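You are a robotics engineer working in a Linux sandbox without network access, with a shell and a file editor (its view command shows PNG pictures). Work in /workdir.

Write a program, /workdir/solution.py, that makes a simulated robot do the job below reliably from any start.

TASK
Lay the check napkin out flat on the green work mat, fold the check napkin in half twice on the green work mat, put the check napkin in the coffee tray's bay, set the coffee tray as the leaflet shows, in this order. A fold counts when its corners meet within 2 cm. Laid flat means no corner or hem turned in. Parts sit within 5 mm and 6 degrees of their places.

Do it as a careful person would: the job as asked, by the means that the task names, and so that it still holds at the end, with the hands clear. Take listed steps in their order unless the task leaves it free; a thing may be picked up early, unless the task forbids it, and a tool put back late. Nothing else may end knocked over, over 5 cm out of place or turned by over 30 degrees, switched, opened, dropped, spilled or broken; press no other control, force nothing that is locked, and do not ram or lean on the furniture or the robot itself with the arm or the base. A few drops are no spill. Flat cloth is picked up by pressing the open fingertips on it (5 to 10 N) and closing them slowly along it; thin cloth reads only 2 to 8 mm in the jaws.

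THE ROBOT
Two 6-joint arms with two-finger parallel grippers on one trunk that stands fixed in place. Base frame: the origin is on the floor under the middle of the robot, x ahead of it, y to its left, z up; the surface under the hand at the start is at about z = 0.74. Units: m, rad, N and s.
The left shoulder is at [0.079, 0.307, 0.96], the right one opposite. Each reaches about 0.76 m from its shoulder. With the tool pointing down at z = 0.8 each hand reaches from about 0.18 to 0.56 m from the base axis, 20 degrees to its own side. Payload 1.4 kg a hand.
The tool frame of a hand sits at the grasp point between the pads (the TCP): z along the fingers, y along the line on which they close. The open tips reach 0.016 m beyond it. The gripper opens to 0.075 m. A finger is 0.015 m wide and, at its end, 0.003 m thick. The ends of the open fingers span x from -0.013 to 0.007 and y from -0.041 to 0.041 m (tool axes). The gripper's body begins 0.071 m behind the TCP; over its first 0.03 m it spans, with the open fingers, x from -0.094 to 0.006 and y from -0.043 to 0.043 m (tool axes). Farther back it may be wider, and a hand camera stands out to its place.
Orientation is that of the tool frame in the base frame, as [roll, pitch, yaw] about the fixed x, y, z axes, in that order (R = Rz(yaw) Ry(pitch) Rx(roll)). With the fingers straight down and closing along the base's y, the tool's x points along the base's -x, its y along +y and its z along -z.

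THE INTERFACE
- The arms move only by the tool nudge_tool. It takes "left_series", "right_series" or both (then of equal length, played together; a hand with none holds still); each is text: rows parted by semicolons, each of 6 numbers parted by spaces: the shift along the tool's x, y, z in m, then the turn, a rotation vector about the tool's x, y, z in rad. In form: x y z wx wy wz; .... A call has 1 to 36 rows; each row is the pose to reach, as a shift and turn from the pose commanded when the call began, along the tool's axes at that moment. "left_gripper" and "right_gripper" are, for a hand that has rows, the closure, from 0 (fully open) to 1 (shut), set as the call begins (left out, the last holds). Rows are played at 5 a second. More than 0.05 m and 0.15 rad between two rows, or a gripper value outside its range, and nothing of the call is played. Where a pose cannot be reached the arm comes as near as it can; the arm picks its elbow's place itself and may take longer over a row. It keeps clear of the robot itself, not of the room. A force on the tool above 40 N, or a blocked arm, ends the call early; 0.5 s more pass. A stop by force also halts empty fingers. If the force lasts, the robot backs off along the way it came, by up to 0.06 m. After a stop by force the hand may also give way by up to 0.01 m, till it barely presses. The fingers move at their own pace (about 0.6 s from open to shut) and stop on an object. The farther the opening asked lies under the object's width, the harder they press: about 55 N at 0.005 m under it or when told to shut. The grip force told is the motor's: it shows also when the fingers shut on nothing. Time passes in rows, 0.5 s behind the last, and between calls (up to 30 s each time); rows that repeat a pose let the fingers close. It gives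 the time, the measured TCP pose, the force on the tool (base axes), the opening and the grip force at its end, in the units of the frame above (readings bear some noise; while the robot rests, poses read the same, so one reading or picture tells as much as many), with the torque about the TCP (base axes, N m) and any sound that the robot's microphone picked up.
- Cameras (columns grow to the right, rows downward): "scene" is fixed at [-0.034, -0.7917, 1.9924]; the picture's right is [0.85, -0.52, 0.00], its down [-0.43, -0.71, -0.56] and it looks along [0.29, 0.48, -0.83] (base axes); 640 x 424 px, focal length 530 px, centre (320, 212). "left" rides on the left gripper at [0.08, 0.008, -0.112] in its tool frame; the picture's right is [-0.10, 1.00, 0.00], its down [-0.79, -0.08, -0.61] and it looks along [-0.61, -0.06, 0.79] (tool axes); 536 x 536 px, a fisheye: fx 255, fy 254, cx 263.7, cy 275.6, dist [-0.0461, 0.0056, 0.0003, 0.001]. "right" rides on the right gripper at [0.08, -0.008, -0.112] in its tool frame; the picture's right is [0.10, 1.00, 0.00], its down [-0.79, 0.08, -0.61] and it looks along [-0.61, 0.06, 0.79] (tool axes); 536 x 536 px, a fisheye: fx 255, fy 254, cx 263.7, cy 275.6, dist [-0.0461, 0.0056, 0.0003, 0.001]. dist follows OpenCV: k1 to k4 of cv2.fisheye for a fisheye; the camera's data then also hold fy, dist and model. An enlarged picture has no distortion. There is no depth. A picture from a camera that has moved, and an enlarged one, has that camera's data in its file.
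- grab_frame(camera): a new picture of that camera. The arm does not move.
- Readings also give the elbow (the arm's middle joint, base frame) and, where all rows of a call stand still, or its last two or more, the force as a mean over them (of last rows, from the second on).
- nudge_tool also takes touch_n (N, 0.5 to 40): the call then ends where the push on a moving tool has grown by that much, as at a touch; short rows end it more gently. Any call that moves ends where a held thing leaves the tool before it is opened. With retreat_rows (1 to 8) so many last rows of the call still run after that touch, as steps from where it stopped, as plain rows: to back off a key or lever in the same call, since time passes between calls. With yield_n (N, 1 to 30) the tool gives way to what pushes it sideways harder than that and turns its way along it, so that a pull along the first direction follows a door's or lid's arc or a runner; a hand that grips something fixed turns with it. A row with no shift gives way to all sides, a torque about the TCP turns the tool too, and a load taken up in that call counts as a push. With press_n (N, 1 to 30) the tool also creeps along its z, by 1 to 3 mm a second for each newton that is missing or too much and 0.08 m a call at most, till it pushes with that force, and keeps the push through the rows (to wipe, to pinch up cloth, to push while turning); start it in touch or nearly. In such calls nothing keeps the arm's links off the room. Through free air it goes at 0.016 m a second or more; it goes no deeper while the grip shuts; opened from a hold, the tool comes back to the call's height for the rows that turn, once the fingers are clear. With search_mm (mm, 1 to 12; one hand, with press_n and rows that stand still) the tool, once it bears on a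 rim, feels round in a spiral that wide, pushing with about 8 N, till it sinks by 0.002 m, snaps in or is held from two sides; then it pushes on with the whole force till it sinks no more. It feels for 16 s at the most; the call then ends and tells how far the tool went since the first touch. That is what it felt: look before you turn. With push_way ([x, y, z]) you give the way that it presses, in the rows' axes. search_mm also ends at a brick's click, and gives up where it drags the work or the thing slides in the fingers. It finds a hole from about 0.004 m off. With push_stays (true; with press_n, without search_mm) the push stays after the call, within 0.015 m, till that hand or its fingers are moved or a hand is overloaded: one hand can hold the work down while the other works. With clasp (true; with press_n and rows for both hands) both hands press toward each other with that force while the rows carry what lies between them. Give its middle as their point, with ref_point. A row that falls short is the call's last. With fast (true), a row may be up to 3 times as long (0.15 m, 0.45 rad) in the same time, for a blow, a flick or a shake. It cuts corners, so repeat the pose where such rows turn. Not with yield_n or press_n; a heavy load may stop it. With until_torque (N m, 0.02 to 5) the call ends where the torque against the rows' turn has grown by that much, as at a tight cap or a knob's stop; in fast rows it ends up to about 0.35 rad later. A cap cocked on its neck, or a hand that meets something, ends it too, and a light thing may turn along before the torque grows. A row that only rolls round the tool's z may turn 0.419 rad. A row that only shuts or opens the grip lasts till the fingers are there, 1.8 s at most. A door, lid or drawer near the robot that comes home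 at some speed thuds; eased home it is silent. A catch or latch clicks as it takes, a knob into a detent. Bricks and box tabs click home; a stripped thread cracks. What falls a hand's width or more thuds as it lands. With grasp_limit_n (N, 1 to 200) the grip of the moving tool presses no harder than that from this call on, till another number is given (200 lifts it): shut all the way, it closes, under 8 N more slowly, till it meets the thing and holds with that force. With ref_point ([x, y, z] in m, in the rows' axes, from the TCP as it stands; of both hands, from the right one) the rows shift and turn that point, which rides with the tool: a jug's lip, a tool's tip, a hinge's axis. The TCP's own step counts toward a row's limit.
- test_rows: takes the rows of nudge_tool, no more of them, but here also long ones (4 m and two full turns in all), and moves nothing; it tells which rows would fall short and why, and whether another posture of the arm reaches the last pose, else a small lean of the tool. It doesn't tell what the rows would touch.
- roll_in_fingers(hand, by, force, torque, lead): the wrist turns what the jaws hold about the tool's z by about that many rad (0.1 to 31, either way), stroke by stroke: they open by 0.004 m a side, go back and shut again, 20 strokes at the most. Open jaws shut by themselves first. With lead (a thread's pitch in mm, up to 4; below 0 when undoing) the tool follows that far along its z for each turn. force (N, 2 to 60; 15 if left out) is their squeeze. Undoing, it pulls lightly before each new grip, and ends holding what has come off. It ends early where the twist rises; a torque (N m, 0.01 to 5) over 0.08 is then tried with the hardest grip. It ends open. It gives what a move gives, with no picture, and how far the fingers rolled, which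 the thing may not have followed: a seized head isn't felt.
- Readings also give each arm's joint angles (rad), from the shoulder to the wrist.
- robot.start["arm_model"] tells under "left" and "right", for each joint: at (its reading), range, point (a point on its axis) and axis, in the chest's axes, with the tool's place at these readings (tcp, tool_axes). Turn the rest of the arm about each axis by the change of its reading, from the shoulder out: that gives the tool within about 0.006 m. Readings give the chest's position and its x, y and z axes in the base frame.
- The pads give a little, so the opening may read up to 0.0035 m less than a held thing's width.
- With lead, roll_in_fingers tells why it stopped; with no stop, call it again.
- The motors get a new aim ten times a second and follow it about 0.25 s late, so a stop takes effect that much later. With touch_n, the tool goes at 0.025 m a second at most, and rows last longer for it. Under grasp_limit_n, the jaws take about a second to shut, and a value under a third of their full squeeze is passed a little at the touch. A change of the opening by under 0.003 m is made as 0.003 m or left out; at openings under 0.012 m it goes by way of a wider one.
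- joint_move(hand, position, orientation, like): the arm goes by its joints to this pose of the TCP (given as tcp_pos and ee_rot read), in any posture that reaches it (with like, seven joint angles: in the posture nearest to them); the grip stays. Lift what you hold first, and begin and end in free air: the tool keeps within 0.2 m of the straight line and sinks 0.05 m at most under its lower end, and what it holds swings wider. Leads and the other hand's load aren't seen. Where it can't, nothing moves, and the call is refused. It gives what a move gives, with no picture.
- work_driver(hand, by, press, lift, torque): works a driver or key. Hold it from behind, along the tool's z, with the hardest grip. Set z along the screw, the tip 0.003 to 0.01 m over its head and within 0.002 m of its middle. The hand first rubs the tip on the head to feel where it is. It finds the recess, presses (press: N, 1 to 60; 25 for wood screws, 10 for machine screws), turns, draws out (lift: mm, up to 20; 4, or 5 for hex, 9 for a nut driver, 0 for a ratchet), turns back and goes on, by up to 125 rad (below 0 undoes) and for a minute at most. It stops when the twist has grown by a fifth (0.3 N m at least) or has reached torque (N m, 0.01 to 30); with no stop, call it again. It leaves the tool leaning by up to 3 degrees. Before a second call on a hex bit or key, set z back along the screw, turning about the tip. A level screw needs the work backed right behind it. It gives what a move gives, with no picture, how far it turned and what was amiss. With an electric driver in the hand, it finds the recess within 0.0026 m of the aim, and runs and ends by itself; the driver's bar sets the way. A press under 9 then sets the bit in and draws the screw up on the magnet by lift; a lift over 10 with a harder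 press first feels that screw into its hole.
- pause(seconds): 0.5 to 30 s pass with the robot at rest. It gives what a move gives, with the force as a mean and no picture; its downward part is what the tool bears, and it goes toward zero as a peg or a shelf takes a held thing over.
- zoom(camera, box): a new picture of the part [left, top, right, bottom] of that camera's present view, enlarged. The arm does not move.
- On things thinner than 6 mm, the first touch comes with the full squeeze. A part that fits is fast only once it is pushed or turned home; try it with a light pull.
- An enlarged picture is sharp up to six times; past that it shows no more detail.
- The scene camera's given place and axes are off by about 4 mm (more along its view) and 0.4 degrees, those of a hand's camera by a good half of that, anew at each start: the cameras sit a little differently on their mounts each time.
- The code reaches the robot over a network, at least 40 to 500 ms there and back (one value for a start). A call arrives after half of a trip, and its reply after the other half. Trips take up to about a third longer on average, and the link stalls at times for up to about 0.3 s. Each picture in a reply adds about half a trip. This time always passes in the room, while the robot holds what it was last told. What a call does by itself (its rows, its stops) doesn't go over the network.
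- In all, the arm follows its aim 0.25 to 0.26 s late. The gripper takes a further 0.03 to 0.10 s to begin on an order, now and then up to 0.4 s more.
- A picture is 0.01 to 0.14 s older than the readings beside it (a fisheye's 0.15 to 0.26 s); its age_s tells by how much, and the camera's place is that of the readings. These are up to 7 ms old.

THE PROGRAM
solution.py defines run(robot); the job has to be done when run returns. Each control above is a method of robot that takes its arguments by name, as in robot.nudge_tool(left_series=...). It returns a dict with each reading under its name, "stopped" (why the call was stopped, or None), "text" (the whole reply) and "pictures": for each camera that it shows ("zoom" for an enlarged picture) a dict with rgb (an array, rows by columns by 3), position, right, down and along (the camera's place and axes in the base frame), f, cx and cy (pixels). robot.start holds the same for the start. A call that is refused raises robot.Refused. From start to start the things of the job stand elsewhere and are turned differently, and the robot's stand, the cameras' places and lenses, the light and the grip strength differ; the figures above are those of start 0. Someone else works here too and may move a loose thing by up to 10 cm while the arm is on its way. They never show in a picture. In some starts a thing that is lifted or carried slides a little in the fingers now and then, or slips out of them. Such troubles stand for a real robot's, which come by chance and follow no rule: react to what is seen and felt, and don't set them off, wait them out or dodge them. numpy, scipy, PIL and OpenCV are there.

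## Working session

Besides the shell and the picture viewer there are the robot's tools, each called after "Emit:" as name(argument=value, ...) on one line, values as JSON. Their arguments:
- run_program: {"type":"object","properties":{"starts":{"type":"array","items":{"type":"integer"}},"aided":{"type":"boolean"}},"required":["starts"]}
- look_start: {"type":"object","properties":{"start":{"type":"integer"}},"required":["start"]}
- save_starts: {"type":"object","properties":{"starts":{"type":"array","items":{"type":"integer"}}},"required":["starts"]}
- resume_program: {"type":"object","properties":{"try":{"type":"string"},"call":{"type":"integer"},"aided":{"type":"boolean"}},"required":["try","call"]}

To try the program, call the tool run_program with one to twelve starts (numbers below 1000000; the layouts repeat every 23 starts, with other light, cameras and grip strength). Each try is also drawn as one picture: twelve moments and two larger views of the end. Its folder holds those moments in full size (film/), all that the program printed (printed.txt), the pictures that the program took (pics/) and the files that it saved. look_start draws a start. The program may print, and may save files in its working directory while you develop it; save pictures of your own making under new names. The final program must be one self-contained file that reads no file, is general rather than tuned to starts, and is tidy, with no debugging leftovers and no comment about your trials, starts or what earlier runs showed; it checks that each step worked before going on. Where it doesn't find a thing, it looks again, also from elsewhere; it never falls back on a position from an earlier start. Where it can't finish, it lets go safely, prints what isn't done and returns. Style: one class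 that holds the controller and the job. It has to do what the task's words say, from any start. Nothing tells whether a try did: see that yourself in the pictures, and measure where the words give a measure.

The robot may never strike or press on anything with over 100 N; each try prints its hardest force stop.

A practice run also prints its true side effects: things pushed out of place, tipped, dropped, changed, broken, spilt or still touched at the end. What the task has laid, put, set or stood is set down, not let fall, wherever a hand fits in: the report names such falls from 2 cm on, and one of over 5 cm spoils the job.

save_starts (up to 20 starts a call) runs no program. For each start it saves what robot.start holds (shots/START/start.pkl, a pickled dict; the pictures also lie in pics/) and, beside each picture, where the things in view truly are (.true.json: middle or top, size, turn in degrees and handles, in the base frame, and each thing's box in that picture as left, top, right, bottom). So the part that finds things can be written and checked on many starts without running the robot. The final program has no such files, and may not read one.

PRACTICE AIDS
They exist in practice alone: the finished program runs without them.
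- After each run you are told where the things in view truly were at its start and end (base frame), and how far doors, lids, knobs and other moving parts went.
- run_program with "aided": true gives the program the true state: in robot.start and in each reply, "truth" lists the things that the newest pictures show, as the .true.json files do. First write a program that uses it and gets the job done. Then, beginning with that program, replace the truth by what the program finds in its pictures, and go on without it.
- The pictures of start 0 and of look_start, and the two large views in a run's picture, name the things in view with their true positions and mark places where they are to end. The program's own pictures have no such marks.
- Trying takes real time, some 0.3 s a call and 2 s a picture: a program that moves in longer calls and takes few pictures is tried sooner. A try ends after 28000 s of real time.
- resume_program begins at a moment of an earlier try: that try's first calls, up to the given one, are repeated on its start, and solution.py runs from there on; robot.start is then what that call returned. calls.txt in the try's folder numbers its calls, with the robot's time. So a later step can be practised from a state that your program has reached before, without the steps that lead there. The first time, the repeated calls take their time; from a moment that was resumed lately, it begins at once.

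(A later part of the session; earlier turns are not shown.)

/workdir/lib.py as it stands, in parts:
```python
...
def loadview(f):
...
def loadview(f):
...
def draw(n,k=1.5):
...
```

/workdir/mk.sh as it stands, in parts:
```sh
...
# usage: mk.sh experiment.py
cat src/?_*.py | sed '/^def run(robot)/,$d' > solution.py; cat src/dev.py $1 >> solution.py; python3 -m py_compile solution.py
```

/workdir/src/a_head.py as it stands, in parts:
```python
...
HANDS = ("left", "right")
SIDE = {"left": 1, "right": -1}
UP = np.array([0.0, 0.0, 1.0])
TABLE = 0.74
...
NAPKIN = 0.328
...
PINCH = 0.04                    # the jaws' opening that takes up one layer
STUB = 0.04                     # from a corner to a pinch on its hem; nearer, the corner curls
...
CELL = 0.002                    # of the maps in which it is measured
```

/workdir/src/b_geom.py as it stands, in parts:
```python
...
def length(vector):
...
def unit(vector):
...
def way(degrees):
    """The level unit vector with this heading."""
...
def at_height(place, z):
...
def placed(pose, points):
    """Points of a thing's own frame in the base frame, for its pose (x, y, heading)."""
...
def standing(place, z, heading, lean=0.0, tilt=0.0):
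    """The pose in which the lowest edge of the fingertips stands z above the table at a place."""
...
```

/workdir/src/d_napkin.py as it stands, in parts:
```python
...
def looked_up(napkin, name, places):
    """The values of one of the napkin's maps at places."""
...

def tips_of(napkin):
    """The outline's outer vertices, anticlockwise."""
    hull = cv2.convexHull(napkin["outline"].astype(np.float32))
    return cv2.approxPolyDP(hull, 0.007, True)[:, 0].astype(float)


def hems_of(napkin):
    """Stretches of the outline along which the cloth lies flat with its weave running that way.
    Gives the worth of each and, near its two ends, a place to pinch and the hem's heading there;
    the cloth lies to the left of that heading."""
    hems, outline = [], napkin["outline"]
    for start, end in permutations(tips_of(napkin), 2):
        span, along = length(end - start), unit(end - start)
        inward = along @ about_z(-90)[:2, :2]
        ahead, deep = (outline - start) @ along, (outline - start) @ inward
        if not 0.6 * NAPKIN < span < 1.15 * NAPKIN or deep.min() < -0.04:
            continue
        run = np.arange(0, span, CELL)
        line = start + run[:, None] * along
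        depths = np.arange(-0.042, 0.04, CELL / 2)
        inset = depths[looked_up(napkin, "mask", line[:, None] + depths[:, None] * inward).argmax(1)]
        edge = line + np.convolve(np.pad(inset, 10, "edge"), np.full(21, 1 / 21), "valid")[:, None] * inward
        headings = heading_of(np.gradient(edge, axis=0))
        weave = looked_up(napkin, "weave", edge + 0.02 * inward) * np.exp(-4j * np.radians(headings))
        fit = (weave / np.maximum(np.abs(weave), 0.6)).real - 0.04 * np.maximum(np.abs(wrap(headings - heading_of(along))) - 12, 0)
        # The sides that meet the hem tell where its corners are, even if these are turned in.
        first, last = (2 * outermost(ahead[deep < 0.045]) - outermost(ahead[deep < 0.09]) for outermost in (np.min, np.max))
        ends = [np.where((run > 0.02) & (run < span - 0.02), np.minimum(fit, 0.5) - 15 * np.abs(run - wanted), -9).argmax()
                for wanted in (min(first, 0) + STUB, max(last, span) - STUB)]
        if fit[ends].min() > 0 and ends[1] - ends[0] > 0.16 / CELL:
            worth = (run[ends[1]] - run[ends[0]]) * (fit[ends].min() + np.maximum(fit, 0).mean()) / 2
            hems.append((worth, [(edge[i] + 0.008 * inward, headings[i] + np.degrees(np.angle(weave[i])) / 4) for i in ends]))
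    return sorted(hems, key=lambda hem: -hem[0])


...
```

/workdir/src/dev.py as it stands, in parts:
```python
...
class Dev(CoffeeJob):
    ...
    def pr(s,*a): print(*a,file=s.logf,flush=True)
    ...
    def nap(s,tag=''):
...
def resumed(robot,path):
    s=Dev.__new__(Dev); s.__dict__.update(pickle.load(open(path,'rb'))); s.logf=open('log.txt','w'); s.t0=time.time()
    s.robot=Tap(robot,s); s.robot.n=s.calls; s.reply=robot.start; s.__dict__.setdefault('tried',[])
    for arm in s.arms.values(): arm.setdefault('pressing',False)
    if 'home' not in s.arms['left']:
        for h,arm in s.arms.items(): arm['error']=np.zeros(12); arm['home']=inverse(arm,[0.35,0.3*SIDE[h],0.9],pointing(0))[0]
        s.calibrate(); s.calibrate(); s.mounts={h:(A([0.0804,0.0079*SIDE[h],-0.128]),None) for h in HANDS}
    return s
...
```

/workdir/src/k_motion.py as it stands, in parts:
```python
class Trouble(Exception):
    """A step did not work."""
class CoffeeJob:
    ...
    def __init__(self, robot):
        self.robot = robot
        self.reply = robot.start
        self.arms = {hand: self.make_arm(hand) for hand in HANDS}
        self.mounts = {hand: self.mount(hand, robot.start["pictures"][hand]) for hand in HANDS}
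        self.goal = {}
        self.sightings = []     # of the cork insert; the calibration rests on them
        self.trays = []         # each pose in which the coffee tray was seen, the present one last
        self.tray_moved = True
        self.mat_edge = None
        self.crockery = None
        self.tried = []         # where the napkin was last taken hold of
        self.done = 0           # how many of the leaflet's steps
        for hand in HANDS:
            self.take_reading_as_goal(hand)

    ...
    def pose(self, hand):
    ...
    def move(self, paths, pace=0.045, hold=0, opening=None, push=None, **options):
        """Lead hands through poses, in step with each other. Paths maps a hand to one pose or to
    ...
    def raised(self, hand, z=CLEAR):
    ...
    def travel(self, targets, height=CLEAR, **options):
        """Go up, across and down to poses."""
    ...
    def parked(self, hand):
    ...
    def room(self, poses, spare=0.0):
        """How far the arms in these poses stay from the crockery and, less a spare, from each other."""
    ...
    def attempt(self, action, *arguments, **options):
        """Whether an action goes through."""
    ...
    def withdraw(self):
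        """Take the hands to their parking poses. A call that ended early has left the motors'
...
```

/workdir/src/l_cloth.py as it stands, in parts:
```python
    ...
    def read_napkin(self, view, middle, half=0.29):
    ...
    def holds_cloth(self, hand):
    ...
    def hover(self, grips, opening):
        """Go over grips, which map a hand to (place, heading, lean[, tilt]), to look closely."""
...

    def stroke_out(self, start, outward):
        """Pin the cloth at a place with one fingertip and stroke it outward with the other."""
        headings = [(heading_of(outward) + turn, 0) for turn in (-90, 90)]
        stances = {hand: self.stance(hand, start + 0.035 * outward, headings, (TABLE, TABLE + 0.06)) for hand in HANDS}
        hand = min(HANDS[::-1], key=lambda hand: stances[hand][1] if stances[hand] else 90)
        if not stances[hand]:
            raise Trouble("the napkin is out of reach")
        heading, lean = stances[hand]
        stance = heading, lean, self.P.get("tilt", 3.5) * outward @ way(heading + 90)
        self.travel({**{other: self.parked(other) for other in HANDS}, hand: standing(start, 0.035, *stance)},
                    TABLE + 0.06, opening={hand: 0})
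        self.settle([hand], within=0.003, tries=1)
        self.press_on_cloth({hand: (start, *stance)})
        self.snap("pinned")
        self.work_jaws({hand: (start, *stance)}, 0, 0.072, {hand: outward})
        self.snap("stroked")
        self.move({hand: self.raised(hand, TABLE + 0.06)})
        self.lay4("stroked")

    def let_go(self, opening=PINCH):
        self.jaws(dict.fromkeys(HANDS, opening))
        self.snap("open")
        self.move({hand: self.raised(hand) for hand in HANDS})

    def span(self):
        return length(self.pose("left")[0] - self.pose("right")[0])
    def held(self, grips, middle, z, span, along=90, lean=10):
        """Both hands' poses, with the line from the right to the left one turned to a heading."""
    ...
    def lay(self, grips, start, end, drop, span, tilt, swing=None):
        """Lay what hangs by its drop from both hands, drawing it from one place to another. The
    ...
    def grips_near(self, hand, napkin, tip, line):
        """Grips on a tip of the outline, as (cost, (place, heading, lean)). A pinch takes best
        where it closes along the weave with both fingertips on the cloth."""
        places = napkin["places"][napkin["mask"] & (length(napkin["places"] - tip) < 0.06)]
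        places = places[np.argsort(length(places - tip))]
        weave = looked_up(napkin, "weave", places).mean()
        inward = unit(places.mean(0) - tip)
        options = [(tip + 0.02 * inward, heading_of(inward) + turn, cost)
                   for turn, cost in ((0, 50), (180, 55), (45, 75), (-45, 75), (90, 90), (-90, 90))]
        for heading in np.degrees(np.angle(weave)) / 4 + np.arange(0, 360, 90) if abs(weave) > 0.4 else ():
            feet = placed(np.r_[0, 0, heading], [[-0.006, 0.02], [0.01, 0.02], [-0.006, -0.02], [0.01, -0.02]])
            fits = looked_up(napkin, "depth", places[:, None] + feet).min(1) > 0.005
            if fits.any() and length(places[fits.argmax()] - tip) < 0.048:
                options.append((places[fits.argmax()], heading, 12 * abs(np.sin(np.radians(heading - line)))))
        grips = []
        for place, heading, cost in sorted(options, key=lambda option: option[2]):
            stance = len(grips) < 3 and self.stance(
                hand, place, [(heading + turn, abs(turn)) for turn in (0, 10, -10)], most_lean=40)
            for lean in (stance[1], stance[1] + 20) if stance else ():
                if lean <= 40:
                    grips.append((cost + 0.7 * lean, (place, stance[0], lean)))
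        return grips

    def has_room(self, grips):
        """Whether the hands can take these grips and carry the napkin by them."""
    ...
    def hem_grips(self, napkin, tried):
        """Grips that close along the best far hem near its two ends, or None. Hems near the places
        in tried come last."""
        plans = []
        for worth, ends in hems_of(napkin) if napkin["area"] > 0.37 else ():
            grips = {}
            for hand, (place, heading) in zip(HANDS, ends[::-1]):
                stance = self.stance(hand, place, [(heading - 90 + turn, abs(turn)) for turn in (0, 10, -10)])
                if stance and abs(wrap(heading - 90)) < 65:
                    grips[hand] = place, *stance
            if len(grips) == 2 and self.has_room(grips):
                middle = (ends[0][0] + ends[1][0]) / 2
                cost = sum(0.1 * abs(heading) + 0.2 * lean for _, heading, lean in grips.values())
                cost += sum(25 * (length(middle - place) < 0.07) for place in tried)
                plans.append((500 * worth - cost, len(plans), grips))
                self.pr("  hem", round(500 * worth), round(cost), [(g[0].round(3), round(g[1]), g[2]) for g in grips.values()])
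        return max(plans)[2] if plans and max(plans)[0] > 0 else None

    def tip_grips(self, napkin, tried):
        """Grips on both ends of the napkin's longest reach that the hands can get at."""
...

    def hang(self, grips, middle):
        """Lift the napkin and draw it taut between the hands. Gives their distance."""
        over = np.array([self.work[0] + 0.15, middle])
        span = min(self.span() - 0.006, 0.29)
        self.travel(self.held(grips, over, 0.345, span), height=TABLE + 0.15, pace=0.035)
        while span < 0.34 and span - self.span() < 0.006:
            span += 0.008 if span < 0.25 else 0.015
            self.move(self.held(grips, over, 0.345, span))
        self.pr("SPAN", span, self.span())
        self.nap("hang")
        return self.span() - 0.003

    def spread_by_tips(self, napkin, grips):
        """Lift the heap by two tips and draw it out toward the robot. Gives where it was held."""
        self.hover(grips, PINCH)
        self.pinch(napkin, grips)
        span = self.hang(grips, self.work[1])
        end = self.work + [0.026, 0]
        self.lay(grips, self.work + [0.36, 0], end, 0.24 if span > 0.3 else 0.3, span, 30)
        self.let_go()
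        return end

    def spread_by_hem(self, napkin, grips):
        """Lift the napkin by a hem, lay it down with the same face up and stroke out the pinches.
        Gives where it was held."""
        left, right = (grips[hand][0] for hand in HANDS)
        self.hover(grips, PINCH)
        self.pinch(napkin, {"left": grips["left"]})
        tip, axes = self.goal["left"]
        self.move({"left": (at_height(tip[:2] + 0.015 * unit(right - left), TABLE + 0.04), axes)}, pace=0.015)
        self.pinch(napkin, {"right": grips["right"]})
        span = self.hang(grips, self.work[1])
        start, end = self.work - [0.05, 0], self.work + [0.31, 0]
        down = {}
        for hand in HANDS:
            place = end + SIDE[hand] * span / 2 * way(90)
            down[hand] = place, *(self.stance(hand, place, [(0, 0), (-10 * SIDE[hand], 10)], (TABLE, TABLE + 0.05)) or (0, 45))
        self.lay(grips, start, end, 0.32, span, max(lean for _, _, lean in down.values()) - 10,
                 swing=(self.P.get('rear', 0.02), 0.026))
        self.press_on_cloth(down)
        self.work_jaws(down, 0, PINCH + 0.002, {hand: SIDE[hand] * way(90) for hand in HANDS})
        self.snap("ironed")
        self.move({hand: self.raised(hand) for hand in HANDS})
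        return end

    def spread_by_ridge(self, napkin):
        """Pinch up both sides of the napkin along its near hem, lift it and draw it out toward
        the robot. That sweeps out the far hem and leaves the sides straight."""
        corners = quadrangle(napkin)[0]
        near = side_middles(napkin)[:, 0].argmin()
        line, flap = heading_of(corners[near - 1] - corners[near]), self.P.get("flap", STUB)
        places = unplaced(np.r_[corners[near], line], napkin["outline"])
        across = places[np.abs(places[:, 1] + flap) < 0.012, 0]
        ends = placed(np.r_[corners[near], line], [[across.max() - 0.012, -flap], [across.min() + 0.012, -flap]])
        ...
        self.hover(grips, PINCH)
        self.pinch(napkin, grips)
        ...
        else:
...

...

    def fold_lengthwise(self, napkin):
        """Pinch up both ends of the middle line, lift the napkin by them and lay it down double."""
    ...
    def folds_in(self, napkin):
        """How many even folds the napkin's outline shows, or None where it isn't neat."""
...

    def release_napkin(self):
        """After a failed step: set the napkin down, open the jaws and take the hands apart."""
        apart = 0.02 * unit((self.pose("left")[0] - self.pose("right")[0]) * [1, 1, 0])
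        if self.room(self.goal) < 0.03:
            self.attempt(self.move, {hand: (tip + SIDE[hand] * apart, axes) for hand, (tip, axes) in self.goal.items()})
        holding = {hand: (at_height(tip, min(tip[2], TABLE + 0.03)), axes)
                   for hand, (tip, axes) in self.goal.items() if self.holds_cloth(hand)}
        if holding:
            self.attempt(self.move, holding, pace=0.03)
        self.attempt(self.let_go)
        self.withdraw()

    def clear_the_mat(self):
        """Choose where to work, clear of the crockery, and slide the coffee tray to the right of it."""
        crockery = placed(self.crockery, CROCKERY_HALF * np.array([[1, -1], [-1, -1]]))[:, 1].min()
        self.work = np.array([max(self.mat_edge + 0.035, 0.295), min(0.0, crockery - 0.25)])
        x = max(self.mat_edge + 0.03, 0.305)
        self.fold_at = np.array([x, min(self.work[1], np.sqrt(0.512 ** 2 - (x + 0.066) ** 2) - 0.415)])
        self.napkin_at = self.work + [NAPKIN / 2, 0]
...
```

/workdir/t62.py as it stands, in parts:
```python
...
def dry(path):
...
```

View /workdir/v/b.png

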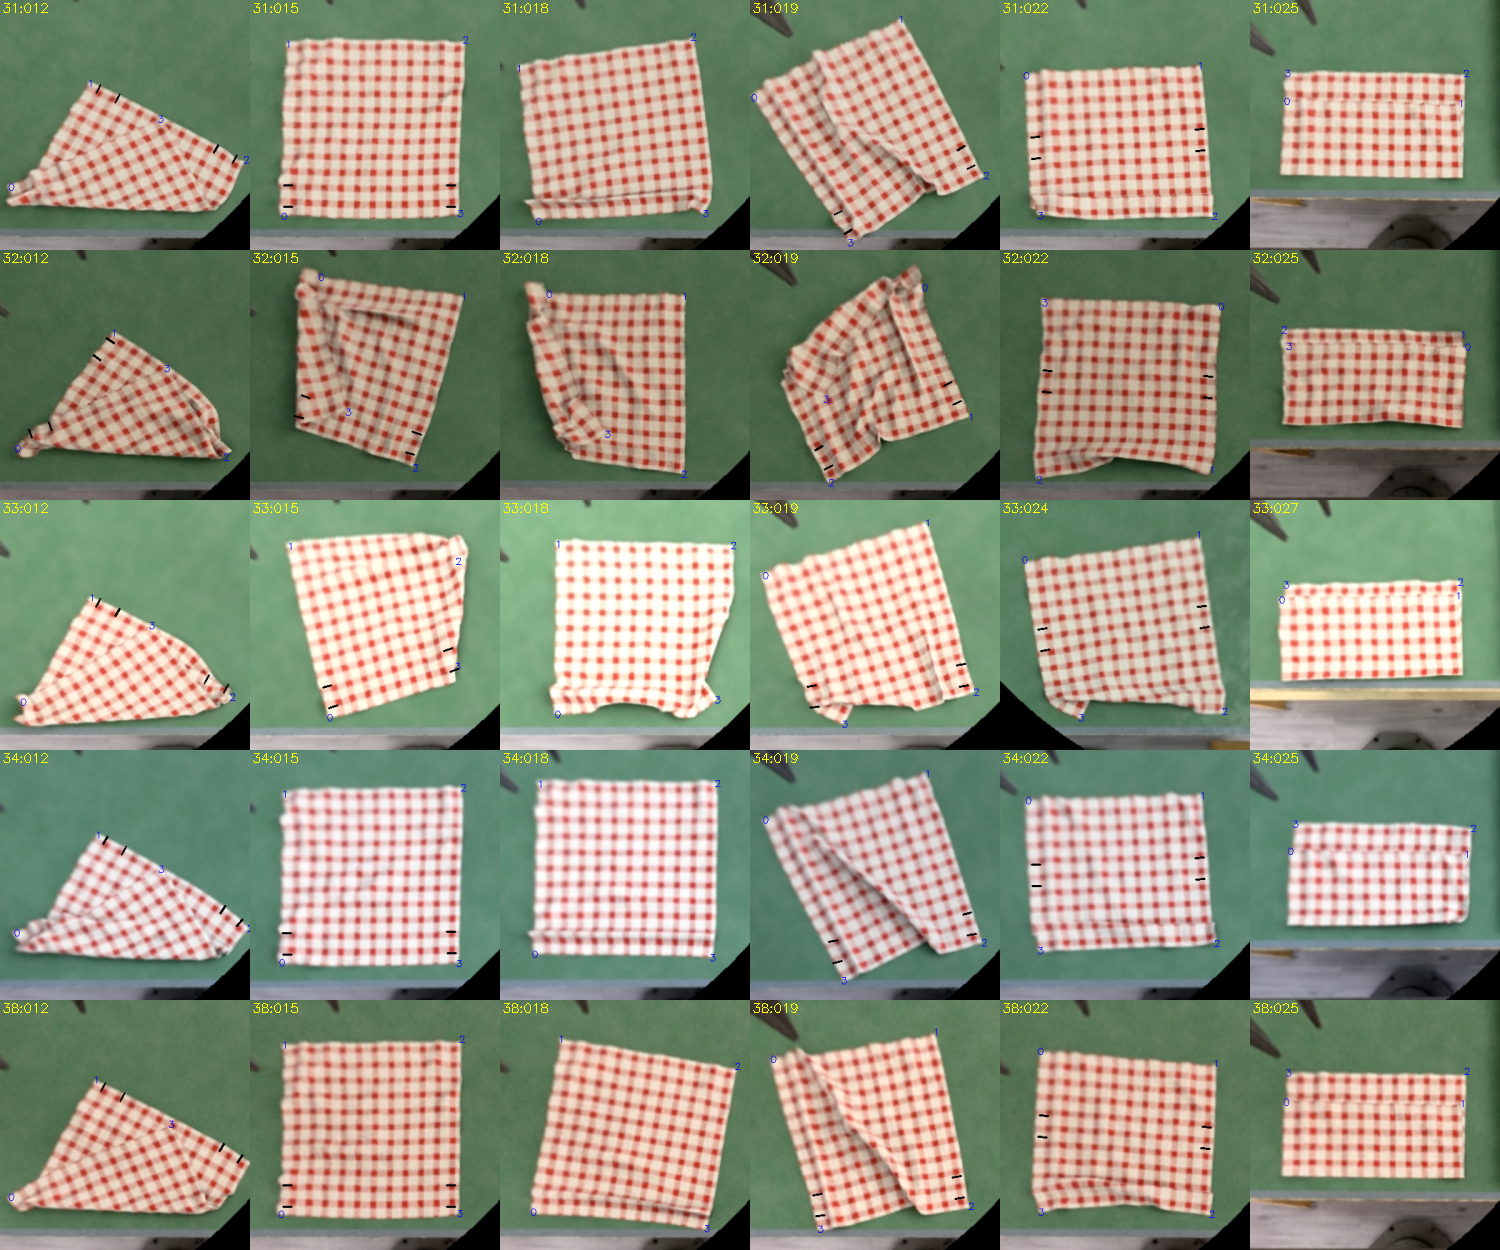

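View /workdir/v/a.png

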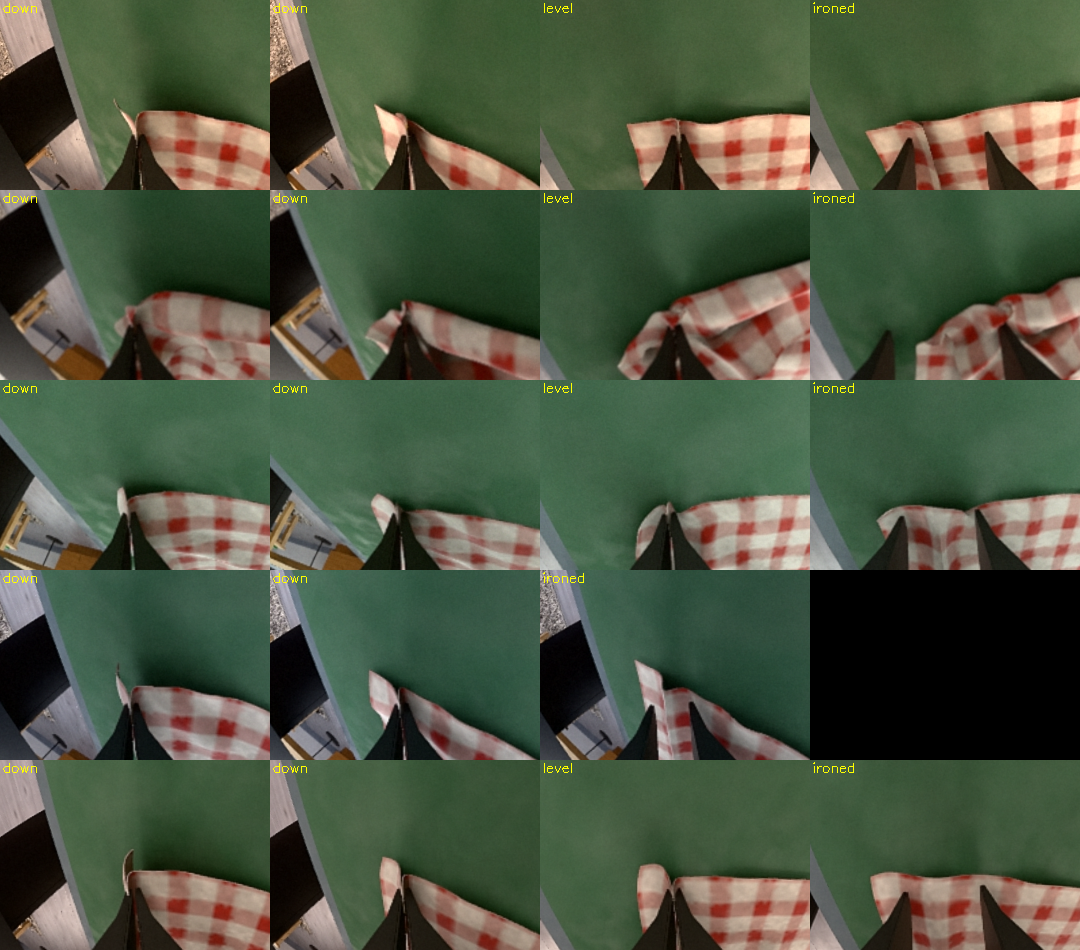

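```bash
cd /workdir
python3 - <<'E'
p='src/l_cloth.py'; s=open(p).read()
old=s[s.index("    def spread_by_ridge("):s.index("    def fold_lengthwise(")]
new='''    def spread_by_sides(self, napkin):
        """Lift the napkin by both sides and lay it down double, the top half the longer. Both
        halves hang free and are drawn out, which undoes what is turned in at their hems."""
        line, grips = 90 + weave_heading(napkin), {}
        for hand in HANDS:
            places = napkin["middle"] + 0.025 * way(line + 90) + SIDE[hand] * np.arange(0, 0.2, CELL)[:, None] * way(line)
            heading = line + 90 + 90 * SIDE[hand]
            grips[hand] = places[np.flatnonzero(np.r_[True, pinchable(napkin, places[1:], heading)])[-1]], heading, 10
        if not self.has_room(grips):
            raise Trouble("the napkin's sides are out of reach")
        self.hover(grips, PINCH)
        self.pinch(napkin, grips)
        self.lay(grips, self.work + [0.3, 0], self.work, 0.215, self.hang(grips, 0.25), -25)
        self.let_go(0.02)

    def turn_napkin(self, napkin, angle):
        """Turn the napkin under two fingertips and slide it to the work place."""
        def fingertips(middle, radius, turned, z):
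            return {hand: standing(middle + SIDE[hand] * radius * way(90 + turned), z, turned - 20 * SIDE[hand])
                    for hand in HANDS}

        start, end = napkin["middle"], self.work + [NAPKIN / 2, 0]
        detour = np.array([min(end[0], self.mat_edge + 0.23), end[1]]) - (start + end) / 2
        angle = np.clip(1.12 * angle, -115, 115)        # the cloth falls behind
        radii = np.arange(0.09, 0.161, 0.005)
        depths = [looked_up(napkin, "depth", start + side * radii[:, None] * way(90 - angle / 2)) for side in (-1, 1)]
        radius = radii[np.minimum(*depths) > 0.025].max(initial=0.09)
        push = dict.fromkeys(HANDS, -7 * UP)
        self.travel(fingertips(start, radius, -angle / 2, 0.035), opening=dict.fromkeys(HANDS, 0))
        self.move(fingertips(start, radius, -angle / 2, 0.002), pace=0.012, push=push)
        path = [fingertips(start + share * (end - start) + np.sin(np.pi * share) * detour, radius,
                           (share - 0.5) * angle, 0.002) for share in np.linspace(0.125, 1, 8)]
        self.move({hand: [poses[hand] for poses in path] for hand in HANDS}, pace=0.018, push=push)
        self.move({hand: self.raised(hand) for hand in HANDS})

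    def spread(self, napkin):
        """One step toward lying flat. A heap is drawn out by its tips and then by a hem. What
        stays turned in after that is brought to the front or back, and hung from the sides."""
        last, self.last_step = self.last_step[-2:], self.last_step[-1:]
        self.napkin_at = self.work + [NAPKIN / 2, 0]
        if napkin["area"] > 0.66 and "sides" not in last[-1:]:
            angle = best_turn(napkin) if "turn" not in last[-1:] else -weave_heading(napkin)
            if abs(angle) > 25 or length(napkin["middle"] - self.napkin_at) > 0.07:
                self.last_step.append("turn")
                return self.turn_napkin(napkin, angle)
            self.last_step.append("sides")
            return self.spread_by_sides(napkin)
        grips, spread = self.hem_grips(napkin, self.tried), self.spread_by_hem
        if not grips:
            grips, spread = self.tip_grips(napkin, self.tried), self.spread_by_tips
        self.last_step.append("hem")
        self.tried = self.tried[-3:] + [(grips["left"][0] + grips["right"][0]) / 2]
        spread(napkin, grips)
        self.tried = []

'''
s=s.replace(old,new)
old=s[s.index("    def hang(self"):s.index("    def spread_by_tips(")]
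new='''    def hang(self, grips, z=0.345):
        """Lift the napkin and draw it taut between the hands. Gives their distance."""
        over = self.work + [0.15, 0]
        span = min(self.span() - 0.006, 0.29)
        self.travel(self.held(grips, over, z, span), height=TABLE + 0.15, pace=0.035)
        while span < 0.34 and span - self.span() < 0.006:
            span += 0.008 if span < 0.25 else 0.012
            self.move(self.held(grips, over, z, span))
        self.pr("SPAN", span, self.span())
        self.nap("hang")
        return self.span() - 0.003

'''
s=s.replace(old,new).replace("self.hang(grips, self.work[1])","self.hang(grips)")
s=s.replace('''toward the robot. Gives where it was held."""''','''toward the robot."""''').replace('''stroke out the pinches.
        Gives where it was held."""''','''stroke out the pinches."""''')
s=s.replace('''        end = self.work + [0.026, 0]
        self.lay(grips, self.work + [0.36, 0], end, 0.24 if span > 0.3 else 0.3, span, 30)
        self.let_go()
        return end
''','''        self.lay(grips, self.work + [0.36, 0], self.work + [0.026, 0], 0.24 if span > 0.3 else 0.3, span, 30)
        self.let_go()
''').replace('''        self.move({hand: self.raised(hand) for hand in HANDS})
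        return end
''','''        self.move({hand: self.raised(hand) for hand in HANDS})
''')
s=s.replace('''            feet = placed(np.r_[0, 0, heading], [[-0.006, 0.02], [0.01, 0.02], [-0.006, -0.02], [0.01, -0.02]])
            fits = looked_up(napkin, "depth", places[:, None] + feet).min(1) > 0.005
''','''            fits = pinchable(napkin, places, heading)
''')
s=s.replace("if len(grips) == 2 and self.has_room(grips):","if len(grips) == 2 and length(ends[0][0] - ends[1][0]) > 0.205 and self.has_room(grips):")
old=s[s.index("    def stroke_out("):s.index("    def let_go(")]
s=s.replace(old,"")
old=s[s.index("    def release_napkin("):s.index("    def clear_the_mat(")]
new='''    def release_napkin(self):
        """After a failed step: set the napkin down on the mat, open the jaws and take the hands apart."""
        apart = 0.01 * unit((self.pose("left")[0] - self.pose("right")[0]) * [1, 1, 0])
        if self.room(self.goal) < 0.03:
            self.attempt(self.move, {hand: (tip + SIDE[hand] * apart, axes) for hand, (tip, axes) in self.goal.items()})
        holding = {hand: self.goal[hand] for hand in HANDS if self.holds_cloth(hand)}
        if any(tip[2] > TABLE + 0.05 for tip, _ in holding.values()):
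            shift = self.work + [0.2, 0] - np.mean([tip[:2] for tip, _ in holding.values()], 0)
            if len(holding) == 1:
                free = next(hand for hand in HANDS if hand not in holding)
                self.attempt(self.travel, {free: self.parked(free)})
            self.attempt(self.move, {hand: [(at_height(tip[:2] + shift, tip[2]), axes),
                                            (at_height(tip[:2] + shift - [0.05, 0], TABLE + 0.03), axes)]
                                     for hand, (tip, axes) in holding.items()}, pace=0.03)
        self.attempt(self.let_go)
        self.withdraw()

'''
s=s.replace(old,new)
open(p,'w').write(s)

p='src/d_napkin.py'; s=open(p).read()
s=s.replace('''def tips_of(napkin):''','''def pinchable(napkin, places, heading):
    """At which places both fingertips of a hand with this heading come down on the cloth."""
    feet = placed(np.r_[0, 0, heading], list(product((-0.006, 0.01), (-PINCH / 2, PINCH / 2))))
    return looked_up(napkin, "depth", places[:, None] + feet).min(1) > 0.005


def weave_heading(napkin):
    """The heading of the napkin's threads that lies nearest to zero."""
    return np.degrees(np.angle(napkin["weave"][napkin["mask"]].mean())) / 4


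def best_turn(napkin):
    """The turn after which the two neatest opposite hems lie at the sides, and the worst one near."""
    heading = weave_heading(napkin)
    band = np.array(list(product(np.linspace(0.12, 0.16, 9), np.linspace(-0.16, 0.16, 33))))
    neat = {}
    for side in (0, 90, 180, 270):
        places = placed(np.r_[napkin["middle"], heading + side], band)
        plain = (looked_up(napkin, "weave", places) * np.exp(-4j * np.radians(heading))).real
        neat[side] = np.mean(looked_up(napkin, "mask", places) * (0.5 + np.minimum(plain, 0.5)))
    merits = {turn: neat[(90 - turn) % 360] + neat[(270 - turn) % 360] + 0.3 * (neat[-turn % 360] - neat[(180 - turn) % 360])
              for turn in (0, 90, -90) if abs(turn - heading) < 110}
    return max(merits, key=merits.get) - heading


def tips_of(napkin):''')
s=s.replace('''        ends = [np.where((run > 0.02) & (run < span - 0.02), np.minimum(fit, 0.5) - 15 * np.abs(run - wanted), -9).argmax()
                for wanted in (min(first, 0) + STUB, max(last, span) - STUB)]
''','''        wanted = np.array([min(first, 0) + STUB, max(last, span) - STUB])
        ends = np.where((run > 0.02) & (run < span - 0.02), np.minimum(fit, 0.5) - 15 * np.abs(run - wanted[:, None]), -9).argmax(1)
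''')
s=s.replace('''            worth = (run[ends[1]] - run[ends[0]]) * (fit[ends].min() + np.maximum(fit, 0).mean()) / 2
''','''            reach = run[ends[1]] - run[ends[0]] - np.abs(run[ends] - wanted).sum()
            worth = reach * (min(fit[ends].min(), 0.6) + np.maximum(fit, 0).mean()) / 1.6
''')
open(p,'w').write(s)
p='src/k_motion.py'; s=open(p).read()
s=s.replace('''        self.tried = []         # where the napkin was last taken hold of
''','''        self.tried = []         # where the napkin couldn't be taken hold of
        self.last_step = []
''')
open(p,'w').write(s)
p='src/dev.py'; s=open(p).read()
s=s.replace("s.__dict__.setdefault('tried',[])","s.__dict__.setdefault('tried',[]); s.__dict__.setdefault('last_step',[])")
open(p,'w').write(s)
E
cat > t63.py <<'E'
# what the policy would do on saved views
import sys,glob,os
from t62 import *
from lib import draw
ims=[]
for a in sys.argv[1:]:
    run,vs=a.split(':')
    d=glob.glob(f'runs/{run}*')[0]
    for v in map(int,vs.split(',')):
        j=dry(f'{d}/state_v{v}.pkl'); j.logf=open('/dev/null','w'); j.play=lambda series,opening=None,**o:[j.arms[h].update(sent=q[-1]) for h,q in series.items()]
        n=j.read_napkin(loadview(f'{d}/view{v:03d}.pkl'),j.napkin_at); im,px=draw(n,1.0); txt=[]
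        def pinch(napkin,grips,*a):
            for p,h,*l in grips.values():
                for sg in(1,-1): cv2.line(im,px(p+sg*.02*way(h+90)-.006*way(h)),px(p+sg*.02*way(h+90)+.01*way(h)),(0,0,0),2)
        j.pinch=pinch; t=j.turn_napkin; j.turn_napkin=lambda n,a:(txt.append('%d'%a),t(n,a)); j.last_step=os.environ.get('LAST','hem').split(','); j.tried=[]
        f=j.folds_in(n)
        try: j.spread(n)
        except Trouble as e: txt.append(str(e)[-25:])
        im=np.ascontiguousarray(im[30:-30,30:-30]); cv2.putText(im,f'{run[:3]}{run[-3:]}:{v} {f} {n["area"]:.2f}',(2,12),0,.42,(0,255,255),1); cv2.putText(im,' '.join(j.last_step[-1:]+txt),(2,26),0,.42,(0,255,255),1); ims.append(im)
C=8
while len(ims)%C: ims.append(ims[0]*0)
cv2.imwrite('v/a.png',np.vstack([np.hstack(ims[i:i+C]) for i in range(0,len(ims),C)]))
E
./mk.sh e10.py; python3 t63.py 097_start31:12,15,18,21,27 097_start32:15,33 097_start34:12,15,21,24,33 097_start38:18,21,30 098_start32:15 098_start33:12,15,16,20 099_start32:12,15,18,19 099_start33:12,15,18 099_start31:19,25 099_start34:19,25 099_start38:25
```

```text
(no output)
```

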